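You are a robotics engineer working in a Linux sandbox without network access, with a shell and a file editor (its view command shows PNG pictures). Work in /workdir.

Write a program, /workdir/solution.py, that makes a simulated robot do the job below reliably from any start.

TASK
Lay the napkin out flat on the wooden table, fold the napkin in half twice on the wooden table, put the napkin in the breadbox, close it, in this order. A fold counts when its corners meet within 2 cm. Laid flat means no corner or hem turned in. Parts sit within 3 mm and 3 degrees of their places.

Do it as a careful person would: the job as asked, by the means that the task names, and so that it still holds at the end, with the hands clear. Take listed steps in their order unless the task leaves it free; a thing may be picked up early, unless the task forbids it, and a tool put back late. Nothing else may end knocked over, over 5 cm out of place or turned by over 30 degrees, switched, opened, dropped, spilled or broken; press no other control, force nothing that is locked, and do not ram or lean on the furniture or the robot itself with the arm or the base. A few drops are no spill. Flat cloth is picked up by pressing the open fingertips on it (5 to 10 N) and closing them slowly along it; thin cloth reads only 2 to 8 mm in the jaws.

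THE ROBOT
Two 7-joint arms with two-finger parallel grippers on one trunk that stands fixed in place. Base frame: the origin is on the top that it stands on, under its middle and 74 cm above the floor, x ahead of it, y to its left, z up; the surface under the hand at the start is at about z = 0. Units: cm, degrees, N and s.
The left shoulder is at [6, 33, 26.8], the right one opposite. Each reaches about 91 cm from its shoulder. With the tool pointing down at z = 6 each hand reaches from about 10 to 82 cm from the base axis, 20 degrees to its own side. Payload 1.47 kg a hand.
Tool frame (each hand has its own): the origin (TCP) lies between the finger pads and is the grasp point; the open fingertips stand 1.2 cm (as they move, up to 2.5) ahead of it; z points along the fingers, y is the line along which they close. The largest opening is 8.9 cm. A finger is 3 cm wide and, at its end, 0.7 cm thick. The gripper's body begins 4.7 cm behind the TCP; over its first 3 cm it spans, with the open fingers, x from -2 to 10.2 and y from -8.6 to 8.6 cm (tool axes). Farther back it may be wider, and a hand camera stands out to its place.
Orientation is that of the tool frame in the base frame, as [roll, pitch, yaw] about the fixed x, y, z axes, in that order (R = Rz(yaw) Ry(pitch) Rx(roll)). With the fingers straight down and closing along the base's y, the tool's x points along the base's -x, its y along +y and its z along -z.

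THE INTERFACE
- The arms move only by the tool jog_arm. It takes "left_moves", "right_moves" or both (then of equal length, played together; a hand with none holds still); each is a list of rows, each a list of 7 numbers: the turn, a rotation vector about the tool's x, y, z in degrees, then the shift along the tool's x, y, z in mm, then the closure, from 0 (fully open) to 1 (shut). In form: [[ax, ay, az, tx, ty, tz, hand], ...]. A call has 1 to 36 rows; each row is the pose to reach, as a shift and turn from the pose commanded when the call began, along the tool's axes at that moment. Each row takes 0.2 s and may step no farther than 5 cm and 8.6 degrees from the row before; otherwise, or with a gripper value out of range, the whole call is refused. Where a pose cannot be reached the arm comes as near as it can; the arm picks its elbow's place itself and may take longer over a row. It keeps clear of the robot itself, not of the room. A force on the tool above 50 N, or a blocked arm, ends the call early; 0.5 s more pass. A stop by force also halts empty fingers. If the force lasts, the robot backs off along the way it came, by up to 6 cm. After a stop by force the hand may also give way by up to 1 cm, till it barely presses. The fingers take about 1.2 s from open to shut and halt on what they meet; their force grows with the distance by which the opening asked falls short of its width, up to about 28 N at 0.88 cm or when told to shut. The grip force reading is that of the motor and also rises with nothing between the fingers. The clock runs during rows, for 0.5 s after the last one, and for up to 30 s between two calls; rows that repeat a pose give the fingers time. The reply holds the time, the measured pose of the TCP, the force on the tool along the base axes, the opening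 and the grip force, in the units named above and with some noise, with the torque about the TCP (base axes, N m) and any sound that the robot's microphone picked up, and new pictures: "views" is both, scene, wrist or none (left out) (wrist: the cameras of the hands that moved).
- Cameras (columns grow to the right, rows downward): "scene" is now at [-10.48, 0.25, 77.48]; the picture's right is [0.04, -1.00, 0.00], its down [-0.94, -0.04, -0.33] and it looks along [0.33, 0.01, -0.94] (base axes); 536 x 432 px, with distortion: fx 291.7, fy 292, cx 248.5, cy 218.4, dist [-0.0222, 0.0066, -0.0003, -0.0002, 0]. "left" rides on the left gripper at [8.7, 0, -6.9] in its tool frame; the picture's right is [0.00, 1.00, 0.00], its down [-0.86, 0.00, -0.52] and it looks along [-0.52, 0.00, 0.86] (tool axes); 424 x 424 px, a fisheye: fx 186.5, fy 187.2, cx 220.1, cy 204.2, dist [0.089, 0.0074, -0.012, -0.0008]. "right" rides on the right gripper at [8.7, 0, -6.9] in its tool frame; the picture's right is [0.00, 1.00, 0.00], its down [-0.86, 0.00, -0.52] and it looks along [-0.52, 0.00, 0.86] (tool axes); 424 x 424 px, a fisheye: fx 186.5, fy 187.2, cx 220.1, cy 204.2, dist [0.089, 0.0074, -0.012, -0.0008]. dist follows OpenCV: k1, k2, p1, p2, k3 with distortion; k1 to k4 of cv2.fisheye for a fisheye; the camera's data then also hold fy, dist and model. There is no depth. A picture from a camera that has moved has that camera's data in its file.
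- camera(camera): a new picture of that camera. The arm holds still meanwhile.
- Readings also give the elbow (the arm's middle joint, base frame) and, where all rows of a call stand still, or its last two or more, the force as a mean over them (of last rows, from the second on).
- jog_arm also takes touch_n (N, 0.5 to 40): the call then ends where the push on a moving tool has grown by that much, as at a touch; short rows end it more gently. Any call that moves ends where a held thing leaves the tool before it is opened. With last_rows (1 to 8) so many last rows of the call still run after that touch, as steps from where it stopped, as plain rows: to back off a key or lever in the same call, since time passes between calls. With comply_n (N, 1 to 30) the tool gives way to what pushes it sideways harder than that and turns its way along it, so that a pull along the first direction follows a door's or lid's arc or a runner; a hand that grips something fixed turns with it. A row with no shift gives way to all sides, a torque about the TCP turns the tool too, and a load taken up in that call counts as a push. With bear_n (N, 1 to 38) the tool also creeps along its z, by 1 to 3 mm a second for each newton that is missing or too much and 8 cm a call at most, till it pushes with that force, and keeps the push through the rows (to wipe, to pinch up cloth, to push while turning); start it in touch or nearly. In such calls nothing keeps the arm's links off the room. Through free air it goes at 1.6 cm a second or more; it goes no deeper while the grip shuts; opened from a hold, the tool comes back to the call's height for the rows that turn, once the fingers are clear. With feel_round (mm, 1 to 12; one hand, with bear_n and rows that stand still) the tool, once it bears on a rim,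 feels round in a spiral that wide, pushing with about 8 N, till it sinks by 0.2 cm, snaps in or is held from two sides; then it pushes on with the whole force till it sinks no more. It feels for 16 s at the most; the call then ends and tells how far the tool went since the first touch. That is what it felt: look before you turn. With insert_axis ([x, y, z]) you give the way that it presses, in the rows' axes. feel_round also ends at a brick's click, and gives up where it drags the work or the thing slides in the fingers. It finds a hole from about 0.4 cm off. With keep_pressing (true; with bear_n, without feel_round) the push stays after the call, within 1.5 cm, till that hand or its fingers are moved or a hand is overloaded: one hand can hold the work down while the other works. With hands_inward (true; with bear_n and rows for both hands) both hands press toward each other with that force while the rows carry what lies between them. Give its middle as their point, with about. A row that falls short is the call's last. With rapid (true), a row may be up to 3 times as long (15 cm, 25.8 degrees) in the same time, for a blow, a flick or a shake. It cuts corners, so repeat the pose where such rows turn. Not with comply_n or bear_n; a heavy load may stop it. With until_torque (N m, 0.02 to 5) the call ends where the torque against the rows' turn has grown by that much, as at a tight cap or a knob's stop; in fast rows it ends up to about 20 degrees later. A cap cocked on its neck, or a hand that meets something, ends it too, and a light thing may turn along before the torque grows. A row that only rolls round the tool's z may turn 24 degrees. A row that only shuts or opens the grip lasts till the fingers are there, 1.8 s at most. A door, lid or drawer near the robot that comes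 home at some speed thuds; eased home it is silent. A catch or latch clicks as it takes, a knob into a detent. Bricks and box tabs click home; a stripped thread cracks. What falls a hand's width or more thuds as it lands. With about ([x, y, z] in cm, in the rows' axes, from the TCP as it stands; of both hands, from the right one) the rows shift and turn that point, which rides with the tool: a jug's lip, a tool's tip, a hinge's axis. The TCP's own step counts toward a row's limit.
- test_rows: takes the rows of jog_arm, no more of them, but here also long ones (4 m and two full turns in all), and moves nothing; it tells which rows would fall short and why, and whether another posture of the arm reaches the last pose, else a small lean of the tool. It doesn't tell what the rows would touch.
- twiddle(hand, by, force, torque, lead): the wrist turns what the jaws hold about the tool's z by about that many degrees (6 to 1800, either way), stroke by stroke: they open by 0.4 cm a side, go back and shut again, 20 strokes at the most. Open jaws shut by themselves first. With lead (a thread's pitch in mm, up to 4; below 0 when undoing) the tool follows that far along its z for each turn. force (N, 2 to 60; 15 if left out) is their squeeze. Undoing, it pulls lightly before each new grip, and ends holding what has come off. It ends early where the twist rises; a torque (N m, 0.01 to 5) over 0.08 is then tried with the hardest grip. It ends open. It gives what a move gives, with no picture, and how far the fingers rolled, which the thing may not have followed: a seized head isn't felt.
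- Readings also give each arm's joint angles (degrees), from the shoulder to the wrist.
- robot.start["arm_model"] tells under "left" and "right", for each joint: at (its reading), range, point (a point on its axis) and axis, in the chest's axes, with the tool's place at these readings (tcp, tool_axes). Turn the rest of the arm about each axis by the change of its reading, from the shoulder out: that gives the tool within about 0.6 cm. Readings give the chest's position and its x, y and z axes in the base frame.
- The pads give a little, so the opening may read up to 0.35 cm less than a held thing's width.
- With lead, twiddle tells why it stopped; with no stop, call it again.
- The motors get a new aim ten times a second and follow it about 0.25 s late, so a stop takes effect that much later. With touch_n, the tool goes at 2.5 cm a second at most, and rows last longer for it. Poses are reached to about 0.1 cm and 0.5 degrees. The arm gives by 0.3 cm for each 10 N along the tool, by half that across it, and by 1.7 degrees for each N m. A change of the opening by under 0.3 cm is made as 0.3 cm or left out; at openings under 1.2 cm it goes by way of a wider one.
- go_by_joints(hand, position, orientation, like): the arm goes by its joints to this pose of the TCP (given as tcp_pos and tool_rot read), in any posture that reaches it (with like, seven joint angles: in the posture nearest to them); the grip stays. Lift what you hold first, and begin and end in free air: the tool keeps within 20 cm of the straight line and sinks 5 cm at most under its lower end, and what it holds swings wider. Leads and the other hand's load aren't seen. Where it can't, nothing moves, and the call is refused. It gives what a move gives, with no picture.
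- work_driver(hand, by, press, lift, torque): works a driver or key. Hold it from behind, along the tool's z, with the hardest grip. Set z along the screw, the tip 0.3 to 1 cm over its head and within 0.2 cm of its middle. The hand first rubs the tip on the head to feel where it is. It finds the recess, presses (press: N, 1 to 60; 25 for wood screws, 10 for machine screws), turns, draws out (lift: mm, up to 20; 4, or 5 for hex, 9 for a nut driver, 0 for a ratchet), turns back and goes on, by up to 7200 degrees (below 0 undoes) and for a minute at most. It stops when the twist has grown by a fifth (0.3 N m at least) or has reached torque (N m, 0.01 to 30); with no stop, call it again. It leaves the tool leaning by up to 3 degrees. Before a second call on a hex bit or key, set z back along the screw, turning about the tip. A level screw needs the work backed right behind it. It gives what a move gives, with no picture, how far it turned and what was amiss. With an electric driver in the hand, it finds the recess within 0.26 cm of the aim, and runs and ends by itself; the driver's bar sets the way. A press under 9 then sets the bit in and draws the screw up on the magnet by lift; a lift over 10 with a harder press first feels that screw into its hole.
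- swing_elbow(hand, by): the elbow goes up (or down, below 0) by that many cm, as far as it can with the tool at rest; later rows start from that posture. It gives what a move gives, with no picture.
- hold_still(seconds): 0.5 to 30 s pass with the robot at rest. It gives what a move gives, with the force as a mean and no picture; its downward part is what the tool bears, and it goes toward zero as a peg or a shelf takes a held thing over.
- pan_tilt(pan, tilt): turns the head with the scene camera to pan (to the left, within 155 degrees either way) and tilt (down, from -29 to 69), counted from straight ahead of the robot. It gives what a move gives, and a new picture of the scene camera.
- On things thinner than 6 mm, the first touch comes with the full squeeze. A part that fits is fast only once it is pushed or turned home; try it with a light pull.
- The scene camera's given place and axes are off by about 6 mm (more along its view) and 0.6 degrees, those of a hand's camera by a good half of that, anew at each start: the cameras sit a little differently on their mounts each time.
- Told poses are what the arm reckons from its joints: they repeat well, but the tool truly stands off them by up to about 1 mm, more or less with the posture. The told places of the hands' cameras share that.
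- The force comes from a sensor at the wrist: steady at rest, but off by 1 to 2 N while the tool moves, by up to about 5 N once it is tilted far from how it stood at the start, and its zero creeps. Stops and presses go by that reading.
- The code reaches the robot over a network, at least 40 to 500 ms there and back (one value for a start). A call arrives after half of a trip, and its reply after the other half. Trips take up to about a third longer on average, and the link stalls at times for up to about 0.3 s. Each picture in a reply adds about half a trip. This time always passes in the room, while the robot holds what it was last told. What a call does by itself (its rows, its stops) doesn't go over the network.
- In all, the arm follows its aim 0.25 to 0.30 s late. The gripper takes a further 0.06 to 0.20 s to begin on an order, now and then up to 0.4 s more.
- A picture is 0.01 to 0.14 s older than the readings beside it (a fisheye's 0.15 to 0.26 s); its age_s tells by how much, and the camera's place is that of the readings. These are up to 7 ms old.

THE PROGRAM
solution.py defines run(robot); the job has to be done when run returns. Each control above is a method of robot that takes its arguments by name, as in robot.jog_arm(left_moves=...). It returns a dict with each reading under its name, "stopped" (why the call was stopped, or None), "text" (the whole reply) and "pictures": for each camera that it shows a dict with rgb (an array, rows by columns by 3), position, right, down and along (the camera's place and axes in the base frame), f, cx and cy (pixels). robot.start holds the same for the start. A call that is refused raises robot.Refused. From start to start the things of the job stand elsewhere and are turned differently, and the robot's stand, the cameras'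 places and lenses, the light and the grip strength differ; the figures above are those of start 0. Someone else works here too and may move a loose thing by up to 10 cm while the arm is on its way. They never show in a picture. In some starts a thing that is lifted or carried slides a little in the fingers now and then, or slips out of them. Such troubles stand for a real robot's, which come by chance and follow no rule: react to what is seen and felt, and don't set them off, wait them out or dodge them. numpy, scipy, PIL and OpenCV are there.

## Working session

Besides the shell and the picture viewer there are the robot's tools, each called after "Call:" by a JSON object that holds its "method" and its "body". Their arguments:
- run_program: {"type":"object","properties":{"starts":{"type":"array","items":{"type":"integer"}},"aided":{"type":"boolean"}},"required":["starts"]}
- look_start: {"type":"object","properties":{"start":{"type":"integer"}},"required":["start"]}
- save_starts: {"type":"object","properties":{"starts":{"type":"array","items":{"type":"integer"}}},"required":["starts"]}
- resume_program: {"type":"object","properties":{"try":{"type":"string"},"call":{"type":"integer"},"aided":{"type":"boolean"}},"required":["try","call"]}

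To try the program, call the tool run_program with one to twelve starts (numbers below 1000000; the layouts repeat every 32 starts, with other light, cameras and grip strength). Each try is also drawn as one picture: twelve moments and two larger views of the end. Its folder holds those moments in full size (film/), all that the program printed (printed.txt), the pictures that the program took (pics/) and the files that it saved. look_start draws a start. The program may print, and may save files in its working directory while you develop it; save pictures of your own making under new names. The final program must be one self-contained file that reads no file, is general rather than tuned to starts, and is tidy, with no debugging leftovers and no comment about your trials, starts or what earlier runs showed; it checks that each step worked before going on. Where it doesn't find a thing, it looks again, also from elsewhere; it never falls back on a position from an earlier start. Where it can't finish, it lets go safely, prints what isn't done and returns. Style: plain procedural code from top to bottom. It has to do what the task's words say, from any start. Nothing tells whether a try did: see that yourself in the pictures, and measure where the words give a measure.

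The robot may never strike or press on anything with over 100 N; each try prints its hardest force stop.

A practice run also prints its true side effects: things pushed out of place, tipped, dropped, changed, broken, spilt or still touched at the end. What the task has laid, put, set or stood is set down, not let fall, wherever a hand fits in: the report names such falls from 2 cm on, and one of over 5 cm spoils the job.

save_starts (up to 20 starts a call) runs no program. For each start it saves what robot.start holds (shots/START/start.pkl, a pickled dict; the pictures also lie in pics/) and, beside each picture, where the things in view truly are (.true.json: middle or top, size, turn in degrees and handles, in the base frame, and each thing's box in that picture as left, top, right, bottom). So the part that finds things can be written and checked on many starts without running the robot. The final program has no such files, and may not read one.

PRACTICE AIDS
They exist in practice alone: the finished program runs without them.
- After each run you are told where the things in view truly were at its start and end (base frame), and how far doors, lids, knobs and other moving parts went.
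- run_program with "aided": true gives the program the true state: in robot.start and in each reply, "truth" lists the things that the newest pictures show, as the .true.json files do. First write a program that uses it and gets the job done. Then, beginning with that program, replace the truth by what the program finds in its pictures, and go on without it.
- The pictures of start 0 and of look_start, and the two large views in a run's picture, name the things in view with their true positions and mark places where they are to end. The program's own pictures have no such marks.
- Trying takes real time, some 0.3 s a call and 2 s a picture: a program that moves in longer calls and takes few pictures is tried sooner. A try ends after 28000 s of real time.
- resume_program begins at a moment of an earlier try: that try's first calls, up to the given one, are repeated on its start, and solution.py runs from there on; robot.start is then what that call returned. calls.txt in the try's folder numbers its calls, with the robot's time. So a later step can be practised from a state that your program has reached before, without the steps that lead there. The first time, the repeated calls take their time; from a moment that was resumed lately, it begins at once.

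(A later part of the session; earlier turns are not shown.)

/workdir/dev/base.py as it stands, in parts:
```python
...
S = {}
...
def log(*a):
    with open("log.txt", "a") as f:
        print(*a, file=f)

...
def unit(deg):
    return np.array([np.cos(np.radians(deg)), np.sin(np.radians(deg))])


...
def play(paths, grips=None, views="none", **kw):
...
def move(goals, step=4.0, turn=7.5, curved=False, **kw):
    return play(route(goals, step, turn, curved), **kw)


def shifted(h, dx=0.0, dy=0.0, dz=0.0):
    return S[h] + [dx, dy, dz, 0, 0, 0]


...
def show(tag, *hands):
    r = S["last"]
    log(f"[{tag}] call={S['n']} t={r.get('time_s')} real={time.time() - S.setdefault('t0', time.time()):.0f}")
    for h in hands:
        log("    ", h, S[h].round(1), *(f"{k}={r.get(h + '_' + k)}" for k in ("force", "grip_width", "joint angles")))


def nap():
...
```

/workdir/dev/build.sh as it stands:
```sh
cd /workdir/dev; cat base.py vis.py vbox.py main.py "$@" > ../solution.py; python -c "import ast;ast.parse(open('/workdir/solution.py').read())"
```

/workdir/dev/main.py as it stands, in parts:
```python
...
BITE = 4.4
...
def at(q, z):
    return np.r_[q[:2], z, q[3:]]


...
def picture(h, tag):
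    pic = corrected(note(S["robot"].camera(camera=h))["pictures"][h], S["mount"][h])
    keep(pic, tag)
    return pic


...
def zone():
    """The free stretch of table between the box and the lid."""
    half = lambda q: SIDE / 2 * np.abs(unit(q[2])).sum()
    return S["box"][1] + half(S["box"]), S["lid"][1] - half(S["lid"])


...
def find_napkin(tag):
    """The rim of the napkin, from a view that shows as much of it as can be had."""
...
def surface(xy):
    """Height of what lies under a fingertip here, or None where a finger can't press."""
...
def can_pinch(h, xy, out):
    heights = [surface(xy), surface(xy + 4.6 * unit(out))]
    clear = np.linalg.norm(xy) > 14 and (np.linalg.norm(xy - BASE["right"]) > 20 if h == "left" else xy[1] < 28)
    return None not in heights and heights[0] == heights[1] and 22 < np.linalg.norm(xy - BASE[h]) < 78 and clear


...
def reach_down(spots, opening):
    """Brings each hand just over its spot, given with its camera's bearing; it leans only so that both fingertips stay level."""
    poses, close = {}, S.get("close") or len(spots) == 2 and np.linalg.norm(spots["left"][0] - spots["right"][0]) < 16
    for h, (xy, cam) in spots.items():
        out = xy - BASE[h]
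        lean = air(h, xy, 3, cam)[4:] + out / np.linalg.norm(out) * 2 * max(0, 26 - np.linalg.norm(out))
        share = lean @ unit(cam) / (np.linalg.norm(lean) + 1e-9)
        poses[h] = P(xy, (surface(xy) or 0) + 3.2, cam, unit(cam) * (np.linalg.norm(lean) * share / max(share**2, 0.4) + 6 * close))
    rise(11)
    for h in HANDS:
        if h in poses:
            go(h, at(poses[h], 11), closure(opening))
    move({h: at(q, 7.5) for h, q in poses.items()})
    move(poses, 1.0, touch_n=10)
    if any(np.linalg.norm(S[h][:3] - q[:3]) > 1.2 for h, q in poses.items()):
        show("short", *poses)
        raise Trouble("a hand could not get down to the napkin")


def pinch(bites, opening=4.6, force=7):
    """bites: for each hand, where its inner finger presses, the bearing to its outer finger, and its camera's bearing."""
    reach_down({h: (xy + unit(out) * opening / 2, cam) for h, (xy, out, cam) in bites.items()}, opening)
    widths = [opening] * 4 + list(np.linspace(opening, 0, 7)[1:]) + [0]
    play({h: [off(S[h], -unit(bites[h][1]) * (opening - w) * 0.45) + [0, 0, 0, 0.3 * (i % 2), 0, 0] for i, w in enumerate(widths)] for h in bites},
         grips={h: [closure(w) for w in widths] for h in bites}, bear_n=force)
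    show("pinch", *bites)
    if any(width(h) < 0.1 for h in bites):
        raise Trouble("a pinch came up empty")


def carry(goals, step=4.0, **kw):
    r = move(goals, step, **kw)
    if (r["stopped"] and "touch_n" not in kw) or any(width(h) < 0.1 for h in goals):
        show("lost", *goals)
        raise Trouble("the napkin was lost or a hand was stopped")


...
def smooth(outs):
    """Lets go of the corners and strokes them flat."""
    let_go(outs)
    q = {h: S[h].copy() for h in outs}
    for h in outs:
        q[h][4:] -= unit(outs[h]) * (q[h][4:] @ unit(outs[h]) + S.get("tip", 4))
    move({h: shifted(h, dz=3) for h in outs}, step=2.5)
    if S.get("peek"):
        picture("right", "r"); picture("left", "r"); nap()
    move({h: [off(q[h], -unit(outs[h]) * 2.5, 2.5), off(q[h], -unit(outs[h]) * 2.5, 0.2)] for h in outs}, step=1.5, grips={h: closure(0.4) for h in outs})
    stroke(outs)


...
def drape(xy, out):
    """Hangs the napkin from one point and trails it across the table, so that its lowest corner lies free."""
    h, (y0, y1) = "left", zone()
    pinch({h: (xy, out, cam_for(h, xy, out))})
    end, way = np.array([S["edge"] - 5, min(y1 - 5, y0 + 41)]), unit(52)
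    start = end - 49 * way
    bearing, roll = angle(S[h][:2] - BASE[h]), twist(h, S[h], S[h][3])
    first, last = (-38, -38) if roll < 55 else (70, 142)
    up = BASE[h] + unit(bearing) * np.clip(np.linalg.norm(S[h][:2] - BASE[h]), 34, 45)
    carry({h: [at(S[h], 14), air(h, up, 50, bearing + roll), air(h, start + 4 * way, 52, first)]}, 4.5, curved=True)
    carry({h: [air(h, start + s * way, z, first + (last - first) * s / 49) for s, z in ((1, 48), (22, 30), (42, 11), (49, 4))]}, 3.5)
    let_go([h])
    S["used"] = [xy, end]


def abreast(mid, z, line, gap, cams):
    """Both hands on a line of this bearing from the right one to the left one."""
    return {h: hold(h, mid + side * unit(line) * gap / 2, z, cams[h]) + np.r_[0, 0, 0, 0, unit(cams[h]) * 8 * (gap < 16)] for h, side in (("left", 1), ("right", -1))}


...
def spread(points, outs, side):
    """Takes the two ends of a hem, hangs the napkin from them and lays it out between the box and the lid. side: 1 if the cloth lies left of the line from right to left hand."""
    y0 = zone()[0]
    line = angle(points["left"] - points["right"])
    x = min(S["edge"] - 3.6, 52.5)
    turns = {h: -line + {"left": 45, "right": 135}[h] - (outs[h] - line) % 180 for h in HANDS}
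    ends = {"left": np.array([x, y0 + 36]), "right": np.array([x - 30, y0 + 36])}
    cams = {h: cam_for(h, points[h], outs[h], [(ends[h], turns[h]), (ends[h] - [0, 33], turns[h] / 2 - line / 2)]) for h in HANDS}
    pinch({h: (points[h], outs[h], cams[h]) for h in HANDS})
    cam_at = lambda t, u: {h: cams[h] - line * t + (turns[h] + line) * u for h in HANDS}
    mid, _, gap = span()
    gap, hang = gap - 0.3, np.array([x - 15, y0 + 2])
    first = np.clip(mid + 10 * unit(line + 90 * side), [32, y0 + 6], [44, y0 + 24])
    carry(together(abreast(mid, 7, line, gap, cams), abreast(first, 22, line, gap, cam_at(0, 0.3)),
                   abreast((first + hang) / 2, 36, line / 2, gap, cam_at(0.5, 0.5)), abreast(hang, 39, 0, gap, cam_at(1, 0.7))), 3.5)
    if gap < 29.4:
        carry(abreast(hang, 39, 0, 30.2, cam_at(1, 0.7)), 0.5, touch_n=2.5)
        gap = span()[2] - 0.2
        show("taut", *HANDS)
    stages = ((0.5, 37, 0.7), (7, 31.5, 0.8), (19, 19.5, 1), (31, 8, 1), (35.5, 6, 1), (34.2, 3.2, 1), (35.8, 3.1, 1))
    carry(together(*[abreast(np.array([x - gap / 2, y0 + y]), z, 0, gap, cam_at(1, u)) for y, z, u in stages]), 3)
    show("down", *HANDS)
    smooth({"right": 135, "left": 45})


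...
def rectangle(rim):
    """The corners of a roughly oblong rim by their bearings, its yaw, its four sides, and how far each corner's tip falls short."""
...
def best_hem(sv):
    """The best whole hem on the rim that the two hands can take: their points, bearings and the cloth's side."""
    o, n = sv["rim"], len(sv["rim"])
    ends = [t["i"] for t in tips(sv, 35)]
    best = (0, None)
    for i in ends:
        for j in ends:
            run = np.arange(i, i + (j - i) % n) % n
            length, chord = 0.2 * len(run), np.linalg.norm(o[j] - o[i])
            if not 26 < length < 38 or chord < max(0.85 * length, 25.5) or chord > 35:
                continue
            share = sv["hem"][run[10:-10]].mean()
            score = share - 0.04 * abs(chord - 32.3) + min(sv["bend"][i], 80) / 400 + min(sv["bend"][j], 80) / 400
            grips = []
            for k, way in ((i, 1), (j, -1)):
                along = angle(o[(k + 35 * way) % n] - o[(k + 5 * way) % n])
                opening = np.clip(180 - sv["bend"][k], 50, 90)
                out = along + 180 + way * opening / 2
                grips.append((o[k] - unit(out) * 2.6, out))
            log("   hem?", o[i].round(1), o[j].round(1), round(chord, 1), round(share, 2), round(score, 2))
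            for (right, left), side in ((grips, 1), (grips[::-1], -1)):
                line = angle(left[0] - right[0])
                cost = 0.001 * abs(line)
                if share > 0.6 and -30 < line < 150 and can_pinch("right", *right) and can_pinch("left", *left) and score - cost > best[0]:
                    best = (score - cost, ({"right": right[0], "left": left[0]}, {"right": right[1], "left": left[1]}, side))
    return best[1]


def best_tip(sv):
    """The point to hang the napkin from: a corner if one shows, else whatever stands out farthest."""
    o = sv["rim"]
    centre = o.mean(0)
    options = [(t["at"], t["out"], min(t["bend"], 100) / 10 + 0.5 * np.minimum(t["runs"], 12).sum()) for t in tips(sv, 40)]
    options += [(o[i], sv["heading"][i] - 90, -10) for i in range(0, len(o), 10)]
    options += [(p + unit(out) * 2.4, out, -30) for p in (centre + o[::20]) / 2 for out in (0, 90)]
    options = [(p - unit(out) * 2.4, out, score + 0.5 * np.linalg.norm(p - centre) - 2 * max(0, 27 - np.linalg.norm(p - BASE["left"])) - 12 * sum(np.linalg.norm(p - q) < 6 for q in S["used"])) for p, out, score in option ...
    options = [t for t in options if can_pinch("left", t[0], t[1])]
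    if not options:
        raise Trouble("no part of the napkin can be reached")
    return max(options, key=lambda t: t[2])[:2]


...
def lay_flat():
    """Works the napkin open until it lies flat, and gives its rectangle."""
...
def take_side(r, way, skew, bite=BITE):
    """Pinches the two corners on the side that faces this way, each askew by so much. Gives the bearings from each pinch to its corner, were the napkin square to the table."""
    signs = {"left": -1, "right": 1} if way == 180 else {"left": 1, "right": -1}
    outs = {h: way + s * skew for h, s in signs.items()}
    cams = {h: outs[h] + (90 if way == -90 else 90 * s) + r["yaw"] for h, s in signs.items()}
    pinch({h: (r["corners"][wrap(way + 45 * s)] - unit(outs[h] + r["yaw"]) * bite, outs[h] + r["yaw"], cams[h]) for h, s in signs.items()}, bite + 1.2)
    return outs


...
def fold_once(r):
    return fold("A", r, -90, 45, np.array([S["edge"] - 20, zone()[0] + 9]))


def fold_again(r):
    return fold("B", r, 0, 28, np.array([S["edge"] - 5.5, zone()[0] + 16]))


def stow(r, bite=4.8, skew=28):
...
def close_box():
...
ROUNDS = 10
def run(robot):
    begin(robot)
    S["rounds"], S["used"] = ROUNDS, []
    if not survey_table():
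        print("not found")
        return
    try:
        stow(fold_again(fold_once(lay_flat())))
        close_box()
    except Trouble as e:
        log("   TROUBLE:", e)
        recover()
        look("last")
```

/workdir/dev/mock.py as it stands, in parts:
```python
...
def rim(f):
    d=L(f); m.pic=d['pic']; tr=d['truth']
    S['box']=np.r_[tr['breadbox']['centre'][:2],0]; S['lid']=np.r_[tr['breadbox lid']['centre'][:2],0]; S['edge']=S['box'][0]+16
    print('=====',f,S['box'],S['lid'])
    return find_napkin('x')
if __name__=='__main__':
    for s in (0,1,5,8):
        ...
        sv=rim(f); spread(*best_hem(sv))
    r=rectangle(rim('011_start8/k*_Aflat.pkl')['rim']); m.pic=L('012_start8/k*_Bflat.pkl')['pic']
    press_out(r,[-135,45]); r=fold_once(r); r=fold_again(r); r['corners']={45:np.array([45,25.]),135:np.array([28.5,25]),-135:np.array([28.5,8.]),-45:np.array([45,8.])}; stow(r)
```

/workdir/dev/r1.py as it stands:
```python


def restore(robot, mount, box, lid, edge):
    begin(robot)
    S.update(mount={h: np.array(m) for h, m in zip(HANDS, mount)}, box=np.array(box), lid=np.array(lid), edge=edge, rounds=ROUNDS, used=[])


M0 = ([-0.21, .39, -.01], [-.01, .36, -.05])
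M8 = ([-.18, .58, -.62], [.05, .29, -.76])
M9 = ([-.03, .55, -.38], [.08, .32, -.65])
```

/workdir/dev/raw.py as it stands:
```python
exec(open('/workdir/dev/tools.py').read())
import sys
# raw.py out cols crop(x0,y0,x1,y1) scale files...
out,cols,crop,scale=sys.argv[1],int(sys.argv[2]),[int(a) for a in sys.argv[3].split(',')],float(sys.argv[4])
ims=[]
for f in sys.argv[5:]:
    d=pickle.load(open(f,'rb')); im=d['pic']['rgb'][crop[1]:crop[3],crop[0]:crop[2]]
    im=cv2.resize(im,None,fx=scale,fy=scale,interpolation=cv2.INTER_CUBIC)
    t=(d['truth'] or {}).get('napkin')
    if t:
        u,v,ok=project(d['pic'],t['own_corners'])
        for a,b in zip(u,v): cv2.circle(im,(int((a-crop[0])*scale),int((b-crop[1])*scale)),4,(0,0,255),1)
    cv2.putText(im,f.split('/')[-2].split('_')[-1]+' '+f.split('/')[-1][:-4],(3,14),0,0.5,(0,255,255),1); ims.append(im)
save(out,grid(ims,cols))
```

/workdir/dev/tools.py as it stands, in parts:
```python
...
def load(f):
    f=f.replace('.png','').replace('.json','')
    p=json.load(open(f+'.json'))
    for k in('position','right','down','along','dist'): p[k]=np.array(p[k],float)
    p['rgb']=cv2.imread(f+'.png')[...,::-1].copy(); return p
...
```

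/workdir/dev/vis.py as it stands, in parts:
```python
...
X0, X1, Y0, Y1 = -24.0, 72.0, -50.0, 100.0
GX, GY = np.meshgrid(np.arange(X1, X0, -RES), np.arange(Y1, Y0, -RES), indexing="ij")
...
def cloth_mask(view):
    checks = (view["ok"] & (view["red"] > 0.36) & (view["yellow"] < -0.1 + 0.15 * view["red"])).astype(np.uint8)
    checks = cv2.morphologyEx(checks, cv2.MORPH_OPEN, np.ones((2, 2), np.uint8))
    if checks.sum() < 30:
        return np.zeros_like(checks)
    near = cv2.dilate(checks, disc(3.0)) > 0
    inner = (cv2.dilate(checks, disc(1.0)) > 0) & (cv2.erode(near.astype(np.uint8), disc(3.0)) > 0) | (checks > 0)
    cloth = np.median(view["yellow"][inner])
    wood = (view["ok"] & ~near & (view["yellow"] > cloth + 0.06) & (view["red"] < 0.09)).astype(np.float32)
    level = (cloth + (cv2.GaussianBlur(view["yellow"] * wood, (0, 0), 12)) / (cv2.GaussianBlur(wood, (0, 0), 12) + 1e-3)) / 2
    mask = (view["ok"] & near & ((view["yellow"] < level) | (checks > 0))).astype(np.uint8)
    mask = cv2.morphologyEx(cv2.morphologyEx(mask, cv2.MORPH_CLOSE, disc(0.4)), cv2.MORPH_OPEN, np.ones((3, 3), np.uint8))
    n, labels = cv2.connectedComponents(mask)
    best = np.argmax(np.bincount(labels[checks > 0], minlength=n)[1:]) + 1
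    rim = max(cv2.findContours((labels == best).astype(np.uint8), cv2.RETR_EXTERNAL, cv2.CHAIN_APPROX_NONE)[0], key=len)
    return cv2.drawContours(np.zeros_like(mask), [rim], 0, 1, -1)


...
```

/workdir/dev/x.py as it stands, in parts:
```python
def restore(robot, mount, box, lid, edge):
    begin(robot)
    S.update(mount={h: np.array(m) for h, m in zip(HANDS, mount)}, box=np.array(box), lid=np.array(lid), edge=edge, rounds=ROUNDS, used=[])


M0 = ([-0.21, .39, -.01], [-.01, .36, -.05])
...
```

View /tmp/a.png

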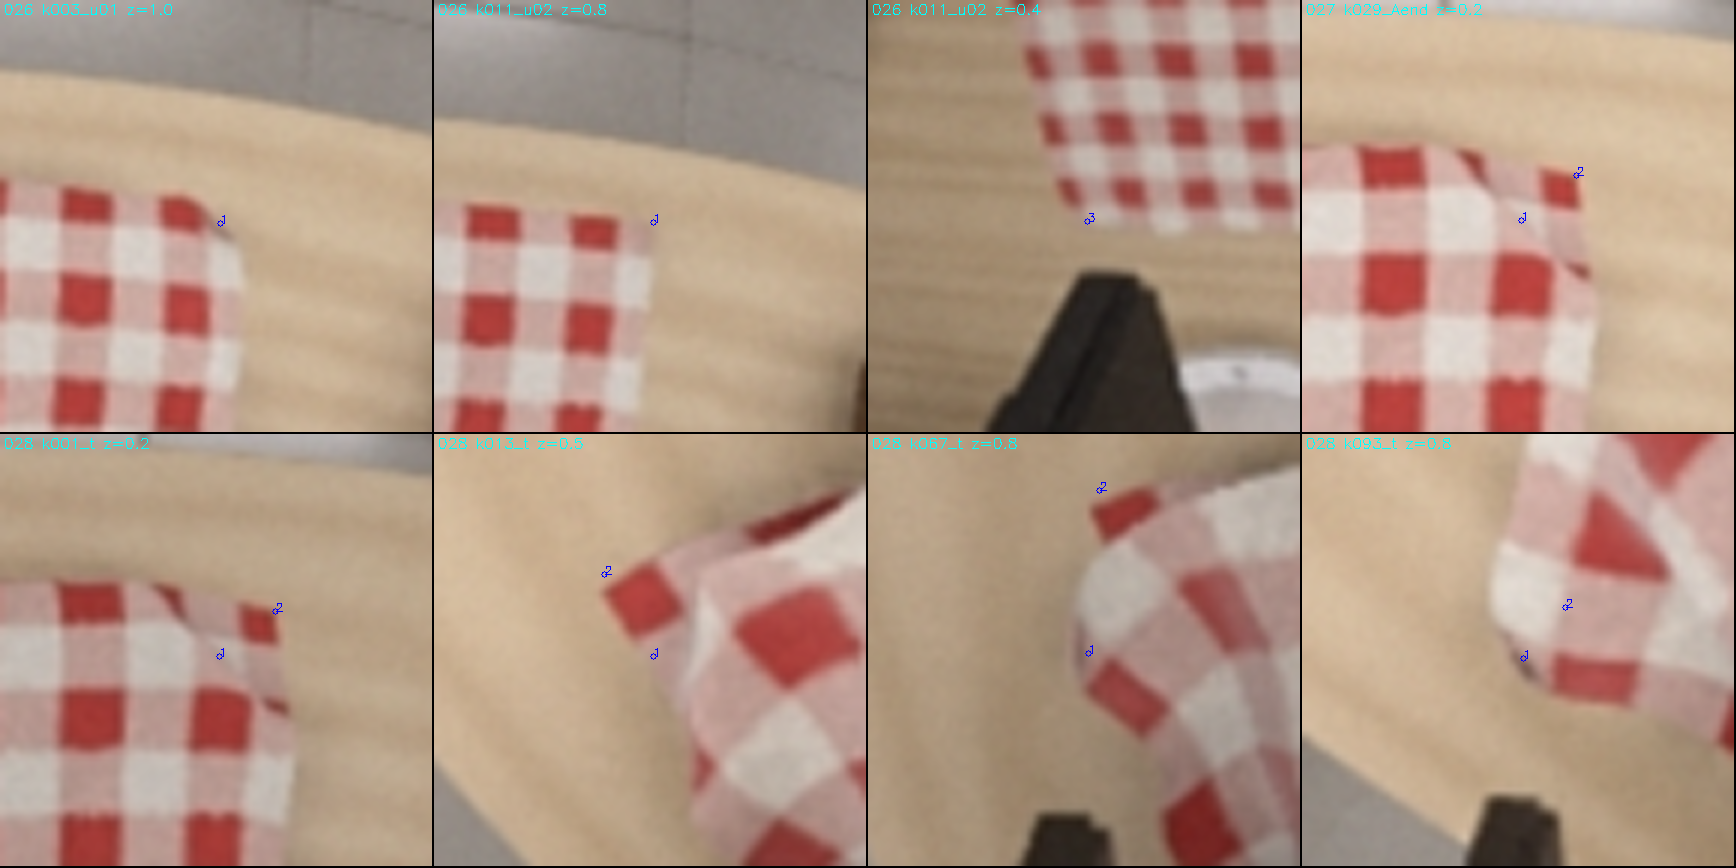

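```bash
cd /workdir/runs; python - <<'E'
import pickle,glob,numpy as np
seen=set()
for f in sorted(glob.glob('0[01]*/k*.pkl')):
    d=pickle.load(open(f,'rb')); t=(d['truth'] or {}).get('napkin')
    if t and t['lies_open']>0.9 and f[:3]<'015':
        key=str(np.round(t['own_corners'],0))
        if key in seen: continue
        seen.add(key); print(f,t['lies_open'],t['own_corners'])
for f in sorted(glob.glob('014_start0/k*.pkl')):
    d=pickle.load(open(f,'rb')); t=(d['truth'] or {}).get('napkin'); print(f,t and (t['lies_open'],t['own_corners']))
print(t)
E
cut -c1-200 014_start0/log.txt | sed 's/joint angles.*//' | head -70
```

```text
007_start8/k013_Ad.pkl 0.91 [[58.9, 42.7, 0.6], [55.2, 11.6, 1.6], [22.4, 12.6, 0.1], [26.5, 43.2, 0.1]]
007_start8/k018_Ba.pkl 0.91 [[58.9, 42.7, 0.6], [55.6, 11.7, 1.5], [22.4, 12.6, 0.1], [26.5, 43.2, 0.1]]
007_start8/k020_Bb.pkl 0.92 [[59.0, 43.4, 0.6], [55.5, 11.5, 1.7], [22.9, 12.1, 0.1], [26.5, 43.3, 0.1]]
007_start8/k026_Bd.pkl 0.92 [[59.2, 43.4, 0.2], [52.8, 13.2, 0.1], [23.2, 12.0, 0.1], [26.5, 43.3, 0.1]]
010_start8/k004_Ap.pkl 0.92 [[58.8, 43.0, 0.4], [53.8, 12.7, 2.0], [23.9, 14.0, 0.2], [26.5, 43.2, 0.1]]
010_start8/k008_Ad.pkl 0.93 [[52.5, 6.0, 0.1], [50.6, 38.0, 2.4], [22.2, 38.0, 0.8], [20.1, 8.7, 0.6]]
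010_start8/k009_Ad.pkl 0.93 [[52.5, 6.0, 0.1], [50.6, 38.0, 2.4], [22.2, 38.0, 0.8], [20.1, 8.7, 0.5]]
010_start8/k013_Aflat.pkl 0.96 [[52.5, 6.0, 0.1], [52.2, 39.7, 0.1], [20.6, 39.3, 1.4], [20.1, 8.7, 0.6]]
010_start8/k016_Bp.pkl 0.94 [[51.7, 6.5, 0.0], [52.5, 38.0, 0.1], [21.2, 38.3, 1.5], [21.2, 9.5, 1.5]]
010_start8/k020_Bd.pkl 0.93 [[51.1, 37.7, 0.6], [49.3, 10.8, 0.1], [18.1, 7.0, 0.1], [22.3, 37.8, 2.1]]
010_start8/k025_Bflat.pkl 0.94 [[50.2, 37.9, 1.2], [49.3, 10.8, 0.1], [18.1, 7.0, 0.1], [20.5, 39.6, 1.1]]
010_start8/k028_Cp.pkl 0.91 [[50.2, 37.0, 1.6], [48.0, 11.5, 0.0], [19.2, 8.0, 0.4], [20.4, 37.9, 1.1]]
011_start8/k008_Ad.pkl 0.95 [[53.0, 6.8, 0.2], [50.6, 39.0, 2.4], [23.4, 39.7, 2.0], [19.9, 9.6, 1.0]]
011_start8/k013_Aflat.pkl 0.97 [[53.0, 6.8, 0.2], [52.7, 40.7, 0.1], [20.9, 41.9, 1.3], [19.9, 9.6, 1.0]]
011_start8/k016_Bp.pkl 0.95 [[50.6, 9.1, 0.0], [52.9, 40.3, 0.1], [21.3, 41.6, 1.2], [21.2, 11.0, 1.1]]
014_start0/k055_u18.pkl 0.99 [[17.8, 5.5, 0.1], [51.3, 6.8, 1.0], [52.0, 39.7, 0.1], [18.2, 39.0, 0.3]]
014_start8/k040_u16.pkl 0.91 [[23.9, 11.2, 0.1], [20.2, 43.5, 1.7], [51.5, 43.4, 0.1], [57.3, 17.4, 0.1]]
014_start8/k055_u17.pkl 0.97 [[20.8, 44.3, 1.0], [22.3, 13.5, 0.1], [53.1, 9.7, 0.8], [54.6, 43.4, 1.4]]
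014_start8/k070_u18.pkl 0.99 [[53.8, 8.4, 0.1], [21.5, 11.2, 1.6], [21.0, 43.3, 0.8], [54.5, 42.8, 0.4]]
014_start9/k061_u18.pkl 0.91 [[55.1, 30.5, 0.2], [22.8, 29.9, 0.2], [22.7, -0.1, 0.1], [56.8, 1.6, 0.1]]
014_start9/k107_last.pkl 0.93 [[53.6, 2.6, 0.1], [20.2, 2.8, 1.0], [19.4, 33.8, 0.7], [53.4, 33.8, 1.0]]
014_start0/k004_mount.pkl (0.27, [[5.6, 62.8, 0.1], [13.8, 66.0, 1.2], [14.9, 55.0, 0.4], [-1.5, 51.3, 0.1]])
014_start0/k005_mount.pkl (0.27, [[5.6, 62.8, 0.1], [13.8, 66.0, 1.2], [14.9, 55.0, 0.4], [-1.5, 51.3, 0.1]])
014_start0/k007_zone.pkl (0.27, [[5.6, 62.8, 0.1], [13.8, 66.0, 1.2], [14.9, 55.0, 0.4], [-1.5, 51.3, 0.1]])
014_start0/k010_zone.pkl (0.27, [[5.6, 62.8, 0.1], [13.8, 66.0, 1.2], [14.9, 55.0, 0.4], [-1.5, 51.3, 0.1]])
014_start0/k013_u14.pkl (0.27, [[5.6, 62.8, 0.1], [13.8, 66.0, 1.2], [14.9, 55.0, 0.4], [-1.5, 51.3, 0.1]])
014_start0/k022_u15.pkl (0.45, [[26.1, 16.0, 0.7], [46.2, 38.4, 2.5], [34.3, 17.1, 0.6], [25.8, 4.9, 0.1]])
014_start0/k031_u16.pkl (0.36, [[42.1, 23.9, 1.4], [27.3, 18.3, 0.1], [28.3, 8.7, 1.1], [48.5, 27.5, 0.1]])
014_start0/k040_u17.pkl (0.42, [[22.2, 4.7, 0.1], [27.4, 16.6, 0.1], [47.8, 37.0, 1.8], [36.3, 7.2, 1.5]])
014_start0/k055_u18.pkl (0.99, [[17.8, 5.5, 0.1], [51.3, 6.8, 1.0], [52.0, 39.7, 0.1], [18.2, 39.0, 0.3]])
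014_start0/k065_last.pkl (0.99, [[17.8, 5.5, 0.1], [51.3, 6.8, 1.0], [52.0, 39.7, 0.1], [18.2, 39.0, 0.3]])
{'name': 'napkin', 'centre': [35.1, 22.7, 0.1], 'corners': [[50.7, 5.9, 0.1], [52.0, 39.7, 0.1], [18.2, 39.0, 0.3], [17.8, 5.5, 0.1]], 'top_z': 1.0, 'own_corners': [[17.8, 5.5, 0.1], [51.3, 6.8, 1.0], [52.0, 39.7, 0.1], [18.2, 39.0, 0.3]], 'lies_open': 0.99}
mount left [-0.21  0.39 -0.01] 0.51
mount right [-0.01  0.36 -0.05] 0.57
  blob lid 0.59 [38.9 58. ] 0.0 0.81
  blob box 0.31 [ 38.2 -14.5] 2.0 0.81
  blob lid 0.35 [39.1 58.2] -1.0 0.54
  blob box 0.58 [ 38.  -13.6] 0.0 0.54
  table [ 38.04437101 -13.63911378   0.        ] [38.91491938 58.02604804  0.        ] 54.42631306796926 {'napkin': [7.6, 58.5, 1.8], 'wooden table': [15.3, 16.0, 0.0], 'breadbox inside': [38.3, -14.0
[u14] call=13 t=28.1 real=-0
     napkin ([[5.6, 62.8, 0.1], [13.8, 66.0, 1.2], [14.9, 55.0, 0.4], [-1.5, 51.3, 0.1]], 0.27, 5.7)
   rect {45: [9.6, 70.9], 135: [-7.3, 61.0], -135: [4.6, 43.4], -45: [21.6, 53.7]} yaw 32 sides [19.6 21.2 19.9 20.9] short [2.5 7.1 1.9 1.6] area 325
   fan? [11.1 67.6] [ 7.  44.8] 23.2 [14.8  8.6]
-> drape [13.2 63.3] 36
[pinch] call=16 t=35.1 real=18
     left [ 13.6  63.7   2.7 126.5  -0.2  -0.2] force=[-0.4, -0.3, 9.5] grip_width=0.17 
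[u15] call=22 t=55.3 real=94
     napkin ([[26.1, 16.0, 0.7], [46.2, 38.4, 2.5], [34.3, 17.1, 0.6], [25.8, 4.9, 0.1]], 0.45, 2.6)
   rect {45: [45.0, 37.1], 135: [16.2, 14.1], -135: [27.3, -1.8], -45: [60.1, 22.1]} yaw 39 sides [36.9 19.5 40.6 21.3] short [-2.4  2.   2.5 13.5] area 540
   hem? [37.3  3.9] [48.  35.6] 33.4 0.0 0.21
   fan? [46.3 39.3] [26.9  0.8] 43.1 [9.3 0. ]
      at 0.0
-> drape [35.5  5.5] -41
[pinch] call=25 t=64.6 real=115
     left [  35.8    5.2    2.6 -130.9   -0.1   -0.2] force=[-0.9, 0.0, 6.9] grip_width=0.2 
[u16] call=31 t=81.1 real=194
     napkin ([[42.1, 23.9, 1.4], [27.3, 18.3, 0.1], [28.3, 8.7, 1.1], [48.5, 27.5, 0.1]], 0.36, 3.0)
   rect {45: [42.6, 45.4], 135: [16.1, 22.2], -135: [28.3, 9.4], -45: [53.5, 30.7]} yaw 41 sides [35.2 17.8 33.  18.3] short [ 5.3  6.9 -0.4  3.4] area 435
   hem? [28.1  9. ] [49.2 26.6] 27.5 0.46 0.57
   fan? [48.  39.2] [28.1  9. ] 36.2 [2.9 8.3]
-> drape [28.5 11.4] -100
[pinch] call=34 t=88.2 real=208
     left [28.7 10.9  2.6 -9.9 -0.2  0. ] force=[0.0, -0.7, 4.7] grip_width=0.2 
[u17] call=40 t=103.2 real=285
     napkin ([[22.2, 4.7, 0.1], [27.4, 16.6, 0.1], [47.8, 37.0, 1.8], [36.3, 7.2, 1.5]], 0.42, 3.1)
   rect {45: [51.1, 33.7], 135: [39.6, 42.4], -135: [16.6, 5.4], -45: [28.2, -0.8]} yaw -32 sides [14.4 43.6 13.1 41.4] short [1.5 6.8 3.6 2.4] area 491
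   hem? [35.8  7.2] [48.2 37. ] 32.3 0.86 1.26
   fan? [48.2 37. ] [20.8  2.9] 43.8 [9.1 1.9]
      at 0.0
-> spread ({'right': array([35.55486897,  9.78367594]), 'left': array([46.39949657, 35.20056166])}, {'right': np.float64(276.4238085892307), 'left': np.float64(45.21816514275396)}, 1)
[pinch] call=44 t=115.2 real=312
     left [ 46.7  35.4   2.6 135.4  -0.5  -0.2] force=[0.2, 0.4, 6.5] grip_width=0.17 
     right [35.8  9.6  2.7  6.4 -0.4 -0.2] force=[-0.1, -2.0, 7.3] grip_width=0.25 
[taut] call=46 t=123.1 real=350
     left [53.1  1.2 38.5 11.6  0.2  0. ] force=[-0.5, 0.6, -0.3] grip_width=0.17 
     right [20.1  1.6 38.7 -7.9  0.2  0.5] force=[0.0, -0.3, 0.1] grip_width=0.2 
     napkin ([[20.4, 1.9, 3.5], [52.9, 1.4, 4.9], [53.4, 1.2, 38.3], [20.2, 1.5, 36.6]], 0.08, 38.4)
[down] call=47 t=128.0 real=372
     left [ 51.   35.9   3.3 -45.1   0.4  -0.2] force=[-0.7, -0.2, -0.5] grip_width=0.17 
     right [ 18.6  35.9   3.3  45.2  -0.8 -10.2] force=[-0.1, 0.2, 0.5] grip_width=0.17 
[u18] call=55 t=144.3 real=410
     napkin ([[17.8, 5.5, 0.1], [51.3, 6.8, 1.0], [52.0, 39.7, 0.1], [18.2, 39.0, 0.3]], 0.99, 1.0)
   rect {45: [51.9, 39.6], 135: [18.0, 39.6], -135: [17.6, 5.4], -45: [51.7, 5.6]} yaw 0 sides [33.9 34.2 34.1 34. ] short [0.7 0.4 0.2 1. ] area 1154
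   SHORT right 6.23901562399002 [18.1 38.6 12.  60.  -5.4 -9.4] [19.7 32.7 12.9 48.2 -4.9 -8.4] ['right hand out of reach, approached as far as the arm can: row 14 (row 14: the arm would meet the othe
   SHORT right 9.493547212495944 [18.1 38.6  3.3 60.  -5.4 -9.4] [19.4 33.7 11.3 50.3 -5.  -8.4] ['left hand out of reach, approached as far as the arm can: row 1 (row 1: the arm would meet the other 
   SHORT left 6.730372483490913 [ 51.4  39.1   3.3 -45.    0.    0. ] [ 51.3  39.1  10.  -44.6   0.1  -0.2] ['left hand out of reach, approached as far as the arm can: row 1 (row 1: the arm would meet
[pinch] call=59 t=157.0 real=428
     right [21.4 32.8  9.7 50.3 -5.  -8.4] force=[0.0, -0.2, -0.1] grip_width=0.0 
     left [ 49.8  37.6   8.5 -44.6   0.1   0. ] force=[-0.5, 0.6, -0.7] grip_width=0.0 
   trouble: a pinch came up empty
[last] call=65 t=167.3 real=442
     napkin ([[17.8, 5.5, 0.1], [51.3, 6.8, 1.0], [52.0, 39.7, 0.1], [18.2, 39.0, 0.3]], 0.99, 1.0)
```

```bash
cd /workdir/dev; python - <<'E'
s=open('main.py').read()
s=s.replace('''S.get("close") or len(spots)''','''len(spots)''')
s=s.replace('''+ 6 * close))''','''+ 8 * (close and h == "left")))''')
s=s.replace('''unit(cams[h]) * 8 * (gap < 16)]''','''unit(cams[h]) * 9 * (gap < 16 and h == "left")]''')
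s=s.replace('''for h, s in signs.items()}, bite + 1.2)''','''for h, s in signs.items()}, bite + 0.8)''')
open('main.py','w').write(s)
E
cat r1.py > x.py; cat >> x.py <<'E'


def run(robot):
    restore(robot, M0,[38.1,-13.9,0],[38.9,58,0],54.4)
    try:
        spot = np.array([52.8, 5.2]) - unit(-45) * 1.4
        reach_down({"left": (spot, 45)}, 0)
        for f, n in ((6, 6), (20, 12)):
            move({"left": at(S["left"], 3.1)}, 1.0, touch_n=10)
            play({"left": [S["left"]] * n}, bear_n=f)
            show("press", "left")
            move({"left": shifted("left", dz=3)})
            picture("left", "iron"); nap()
        r = rectangle(find_napkin("u")["rim"])
        r = fold_once(r)
        r = fold_again(r)
    except Trouble as e:
        log("TROUBLE", e)
E
sh build.sh x.py
```

```text
(no output)
```

Call:
{"method": "resume_program", "body": {"try": "026_start0", "call": 65, "aided": true}}

```text
start 0: the program ran to its end; ended at 244 s after 46 calls; force stops 0; side effects: napkin is still touched; picture: runs/029_start0/film.png
truly, at the start (base frame, cm): napkin middle [7.6, 58.5, 1.8], its own corners [[5.6, 62.8, 0.1], [13.8, 66.0, 1.2], [14.9, 55.0, 0.4], [-1.5, 51.3, 0.1]], 27% lying open; wooden table top [15.3, 16.0, 0.0], turned -90.0 degrees; breadbox inside top [38.3, -14.0, 0.6], turned 90.0 degrees; breadbox lid middle [39.3, 58.0, 2.1], turned 90.0 degrees; breadbox middle [38.3, -14.0, 2.5], turned 90.0 degrees
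truly, at the end (base frame, cm): napkin middle [38.1, 15.8, 0.1], its own corners [[21.6, 8.6, 0.2], [53.8, 9.5, 0.1], [54.6, 6.9, 0.1], [20.6, 8.7, 0.3]], 49% lying open; wooden table top [15.3, 16.0, 0.0], turned -90.0 degrees; breadbox inside top [38.3, -14.0, 0.6], turned 90.0 degrees; breadbox lid middle [39.3, 58.0, 2.1], turned 90.0 degrees; breadbox middle [38.3, -14.0, 2.5], turned 90.0 degrees
```

```bash
cd /workdir/runs/029_start0; sed 's/joint angles.*//' log.txt | cut -c1-190; python ../../dev/raw.py /tmp/a.png 5 0,0,424,340 0.9 $(ls $PWD/k*.pkl)
```

```text
[press] call=5 t=171.1 real=-0
     left [52.   6.1  2.6 44.8 -0.4  0.1] force=[0.0, 0.3, 5.7] grip_width=0.0 
     napkin [[18.4, 4.9, 0.1], [52.8, 5.2, 0.8], [52.5, 39.2, 0.1], [18.6, 38.6, 0.4]] 0.97 0.8 apart [33.7 33.9 34.  34.4 47.8 48.4]
[press] call=9 t=177.3 real=23
     left [52.2  5.9  2.6 44.7 -0.7  0.4] force=[-4.1, 1.6, 20.1] grip_width=0.0 
   SHORT left 1.389748178628055 [52.2  5.9  5.6 44.7 -0.7  0.4] [51.9  6.1  4.2 44.8 -0.1  0.2] ["left joints allow a turn about the tool's z of: [290.0, -140.0]"]
     napkin [[18.7, 4.6, 0.1], [53.0, 5.2, 0.8], [52.6, 39.1, 0.1], [18.8, 38.3, 0.4]] 1.0 0.8 apart [33.7 33.8 33.9 34.3 47.6 48.4]
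[u] call=14 t=182.5 real=39
     napkin [[18.7, 4.6, 0.1], [53.0, 5.2, 0.8], [52.6, 39.1, 0.1], [18.8, 38.3, 0.4]] 1.0 0.8 apart [33.7 33.8 33.9 34.3 47.6 48.4]
   rect {45: [52.7, 39.1], 135: [18.6, 38.9], -135: [18.4, 4.6], -45: [52.7, 5.0]} yaw 0 sides [34.1 34.3 34.3 34.1] short [0.8 0.3 0.4 0.3] area 1164 dent 0.4
[pinch] call=19 t=194.6 real=70
     left [50.   7.8  2.6 45.  -0.4  0.1] force=[-0.2, -0.9, 5.4] grip_width=0.28 
     right [ 21.3   7.6   2.6 -45.1  -0.3  -0.4] force=[-1.3, -2.1, 9.1] grip_width=0.2 
     napkin [[21.5, 7.5, 0.2], [50.3, 8.0, 1.0], [52.8, 38.9, 0.1], [19.0, 38.2, 0.4]] 0.98 1.4 apart [28.8 30.8 31.  33.8 43.5 44.3]
[hang] call=21 t=199.9 real=103
     left [48.7  2.7 35.6 45.1  0.2  0.1] force=[-0.6, 0.5, -0.5] grip_width=0.28 
     right [ 20.2   2.5  35.7 -45.1   0.3   0.3] force=[0.0, -0.1, -0.2] grip_width=0.2 
     napkin [[20.3, 2.4, 33.3], [49.0, 2.9, 33.9], [52.6, 6.2, 3.8], [18.7, 5.5, 3.9]] 0.19 34.4 apart [28.7 29.6 30.5 33.9 42.7 43.9]
[back] call=23 t=205.3 real=134
     left [48.7 29.6 14.6 45.1  0.2  0.1] force=[-0.1, 0.1, -0.7] grip_width=0.28 
     right [ 20.1  29.5  14.4 -45.2  -0.2  -3.6] force=[0.0, -0.2, -0.3] grip_width=0.2 
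   target left [51.6  7.5] [52.9  9.2]
   target right [17.2  7.5] None
     napkin [[20.2, 29.5, 12.2], [48.9, 29.8, 13.0], [52.8, 9.9, 0.1], [19.3, 8.6, 0.6]] 0.67 13.3 apart [23.9 24.  28.7 33.5 38.5 39.9]
   target left [52.9  9.2] [53.2  9. ]
   target right [18.4  9.2] [19.   8.8]
     napkin [[21.4, 17.0, 6.8], [50.3, 17.3, 7.3], [53.0, 9.5, 0.1], [19.3, 9.3, 0.6]] 0.55 7.9 apart [10.1 11.  28.9 32.7 33.2 33.7]
[down] call=29 t=211.8 real=181
     left [50.4 11.9  3.5 45.1 -0.1 -0.1] force=[-0.7, -0.1, -0.4] grip_width=0.28 
     right [ 21.7  11.6   3.5 -44.7   0.1   0.1] force=[0.2, -0.1, 0.0] grip_width=0.2 
     napkin [[21.8, 11.5, 1.2], [50.7, 12.1, 1.9], [53.2, 9.1, 0.1], [19.2, 8.9, 0.4]] 0.51 2.3 apart [ 3.8  4.3 28.9 31.5 31.7 34. ]
[Aend] call=41 t=229.0 real=254
     napkin [[21.1, 8.6, 0.2], [53.4, 9.4, 0.3], [54.2, 6.9, 0.1], [20.0, 8.7, 0.3]] 0.5 1.0 apart [ 1.1  2.6 32.3 33.1 33.4 34.2]
   rect {45: [57.2, 23.5], 135: [20.2, 25.0], -135: [19.8, 8.2], -45: [57.3, 7.0]} yaw 0 sides [37.1 16.8 37.5 16.5] short [-0.7  0.3  0.7 -0.3] area 620 dent 1.1
[pinch] call=46 t=244.3 real=294
     left [ 54.   21.5   2.8 118.3  -3.8   7.3] force=[1.5, 0.3, 5.5] grip_width=0.17 
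     right [  53.8    9.2    2.7 -117.9   -0.4   -0.3] force=[0.7, 1.0, 5.7] grip_width=0.0 
TROUBLE a pinch came up empty
```

View /tmp/a.png

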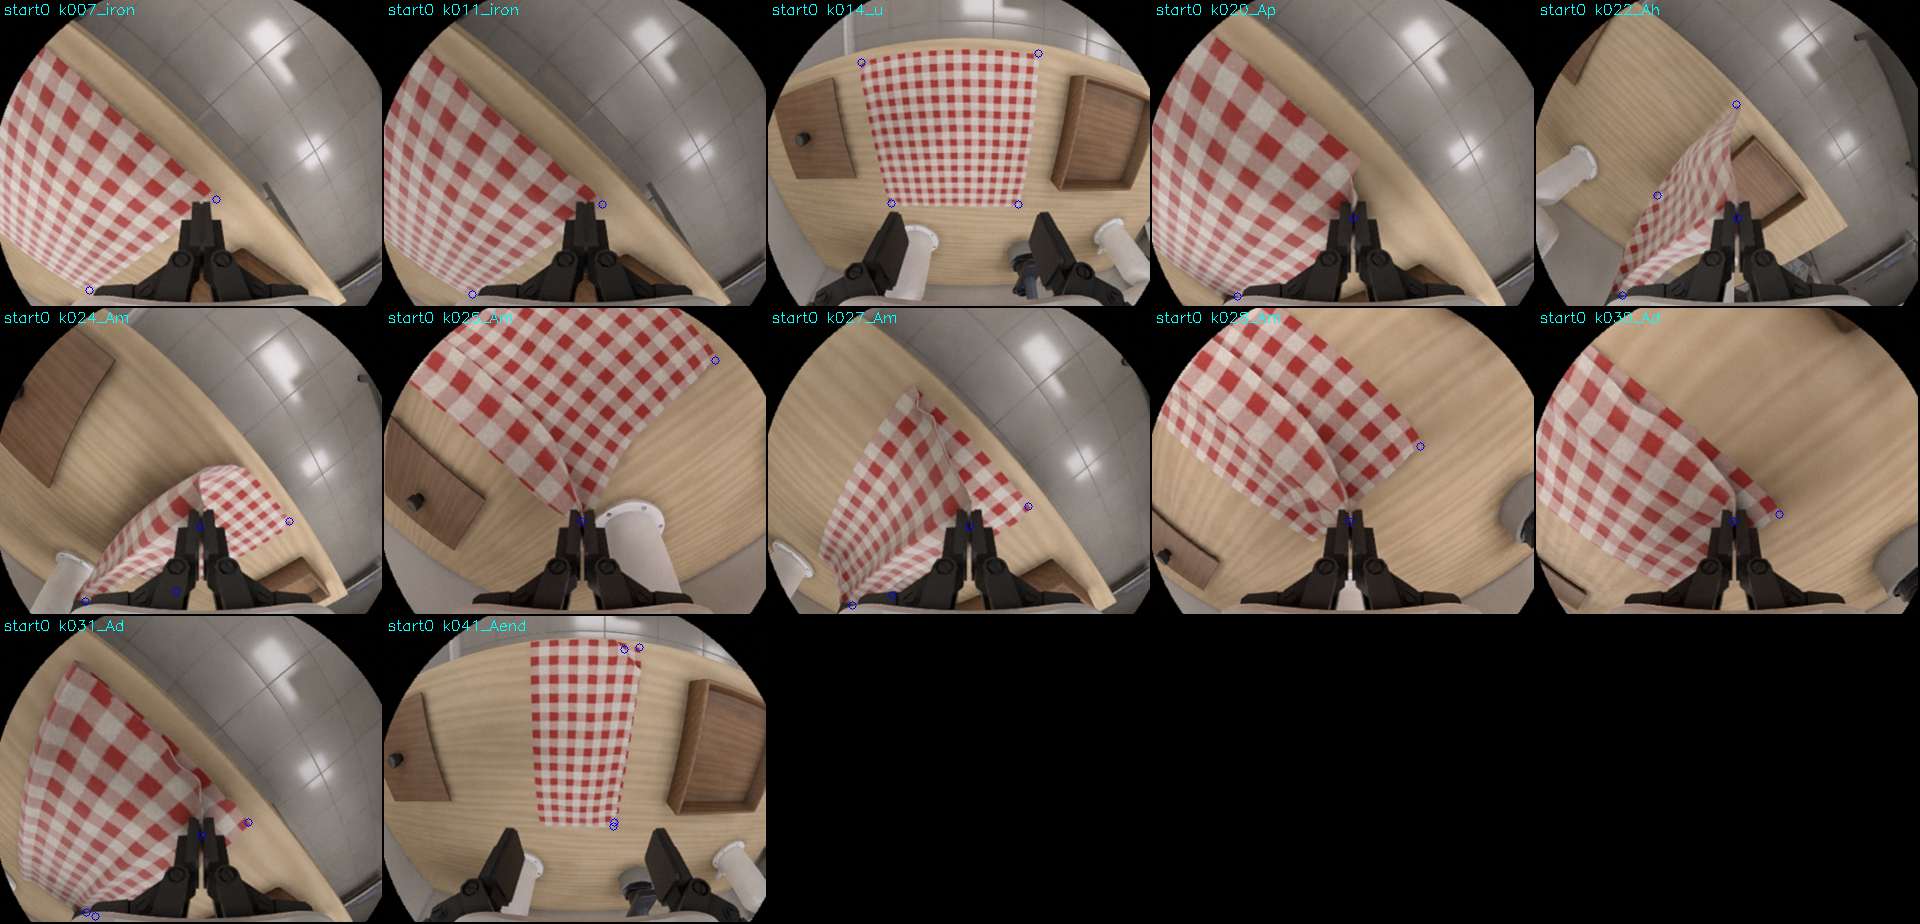

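```bash
cd /workdir/dev; python - <<'E'
s=open('main.py').read()
def rep(a,b,n=1):
    global s
    assert s.count(a)>=1,a
    s=s.replace(a,b)
rep('surface(xy + 4.6 * unit(out))','surface(xy + 5.2 * unit(out))')
rep('def pinch(bites, opening=4.6, force=7):','def pinch(bites, opening=BITE + 0.9, force=7):')
rep('S.get("tip", 4)','S.get("tip", 0)')
rep('''x = min(S["edge"] - 3.6, 52.5)''','''x = min(S["edge"] - 6.3, 51)''')
rep('''ends = {"left": np.array([x, y0 + 36]), "right": np.array([x - 30, y0 + 36])}''','''ends = {"left": np.array([x, y0 + 35]), "right": np.array([x - 27.5, y0 + 35])}''')
rep('''np.array([x - 15, y0 + 2])''','''np.array([x - 13.7, y0 + 2])''')
rep('''abreast((first + hang) / 2, 36, line / 2, gap, cam_at(0.5, 0.5)), abreast(hang, 39, 0, gap, cam_at(1, 0.7))), 3.5)
    if gap < 29.4:
        carry(abreast(hang, 39, 0, 30.2, cam_at(1, 0.7)), 0.5, touch_n=2.5)''','''abreast((first + hang) / 2, 35, line / 2, gap, cam_at(0.5, 0.5)), abreast(hang, 38, 0, gap, cam_at(1, 0.7))), 3.5)
    if gap < 27.2:
        carry(abreast(hang, 38, 0, 28.2, cam_at(1, 0.7)), 0.5, touch_n=2.5)''')
rep('''stages = ((0.5, 37, 0.7), (7, 31.5, 0.8), (19, 19.5, 1), (31, 8, 1), (35.5, 6, 1), (34.2, 3.2, 1), (35.8, 3.1, 1))''','''stages = ((0.5, 35.5, 0.7), (3, 32.5, 0.8), (8, 30, 0.8), (19, 20, 1), (30, 9, 1), (34, 5.2, 1), (35.3, 3.4, 1), (35.3, 3.4, 1))''')
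rep('''grips.append((o[k] - unit(out) * 2.6, out))''','''grips.append((o[k] - unit(out) * BITE, out))''')
rep('''options += [(p + unit(out) * 2.4, out, -30)''','''options += [(p + unit(out) * BITE, out, -30)''')
rep('''options = [(p - unit(out) * 2.4, out, score''','''options = [(p - unit(out) * BITE, out, score''')
rep('''np.array([S["edge"] - 20, zone()[0] + 9])''','''np.array([S["edge"] - 21, zone()[0] + 9])''')
rep('''((1, 48), (22, 30), (42, 11), (49, 4))''','''((1, 47), (22, 29), (41, 10), (47, 4))''')
rep('''end, way = np.array([S["edge"] - 5, min(y1 - 5, y0 + 41)]), unit(52)''','''end, way = np.array([S["edge"] - 5.5, min(y1 - 5, y0 + 41)]), unit(52)''')
rep('''    S["rounds"], S["used"] = ROUNDS, []
''','''    S["rounds"], S["used"], S["peek"] = 7, [], True
''')
rep('''        stow(fold_again(fold_once(lay_flat())))
        close_box()''','''        r = fold_once(lay_flat())
        r = fold_again(r)
        k = np.array(S["truth"]["napkin"]["own_corners"])
        if np.linalg.norm(k[:, None] - k, axis=2).max() < 4.5:
            stow(r)''')
open('main.py','w').write(s)
s=open('vis.py').read()
rep('''mask = (view["ok"] & near & ((view["yellow"] < level) | (checks > 0))).astype(np.uint8)''','''mask = (view["ok"] & near & ((view["yellow"] < level) & (GX < S.get("edge", X1) - 0.4) | (checks > 0))).astype(np.uint8)''')
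open('vis.py','w').write(s)
E
grep -n "BITE" main.py | head -3; sh build.sh
python - <<'E' 2>&1 | grep -v '^\[\|^     \(left\|right\)\|rect\|hem?\|target' | cut -c1-200 | uniq | head -60
src=open('mock.py').read().replace('>165','>168').replace("__name__=='__main__'","True").split("    r=rectangle(rim('011")[0]
exec(src)
E
```

```text
4:BITE = 4.4
184:def pinch(bites, opening=BITE + 0.9, force=7):
377:                grips.append((o[k] - unit(out) * BITE, out))
mount left [-0.2   0.37  0.01] 0.56
mount right [-0.2   0.37  0.01] 0.56
  square box 0.31 [ 37.8 -14.8   2. ]
  square lid 0.59 [38.6 58.2  0. ]
  table [ 38.3 -14.    0. ] [38.6 58.2  0. ] 54.041851974181355
True
===== 006_start0/k*_heap.pkl [ 38.3 -14.    0. ] [39.3 58.   0. ]
(array([ 6.59153686, 64.59765557]), 85.33656377038865)
===== 006_start1/k*_heap.pkl [ 43.3 -14.    0. ] [46.6 62.4  0. ]
(array([23.54100306, 50.4662082 ]), 17.19862636006028)
===== 006_start5/k*_heap.pkl [ 38.3 -19.    0. ] [41.5 59.4  0. ]
(array([11.02901693, 57.75894346]), 72.10860609520978)
===== 006_start8/k*_heap.pkl [43.3 -9.   0. ] [44.3 63.   0. ]
(array([24.48869206, 57.90215809]), -27.260449221346626)
===== 006_start8/k*_laid1.pkl [43.3 -9.   0. ] [44.3 63.   0. ]
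(array([35.19266754, 16.95903382]), -82.17541032460007)
===== 006_start8/k*_flat.pkl [43.3 -9.   0. ] [44.3 63.   0. ]
===== 006_start5/k*_flat.pkl [ 38.3 -19.    0. ] [41.5 59.4  0. ]
===== 006_start18/k*_flat.pkl [43.3 -9.   0. ] [45.9 60.3  0. ]
===== 010_start8/k*_Bflat.pkl [43.3 -9.   0. ] [44.3 63.   0. ]
```

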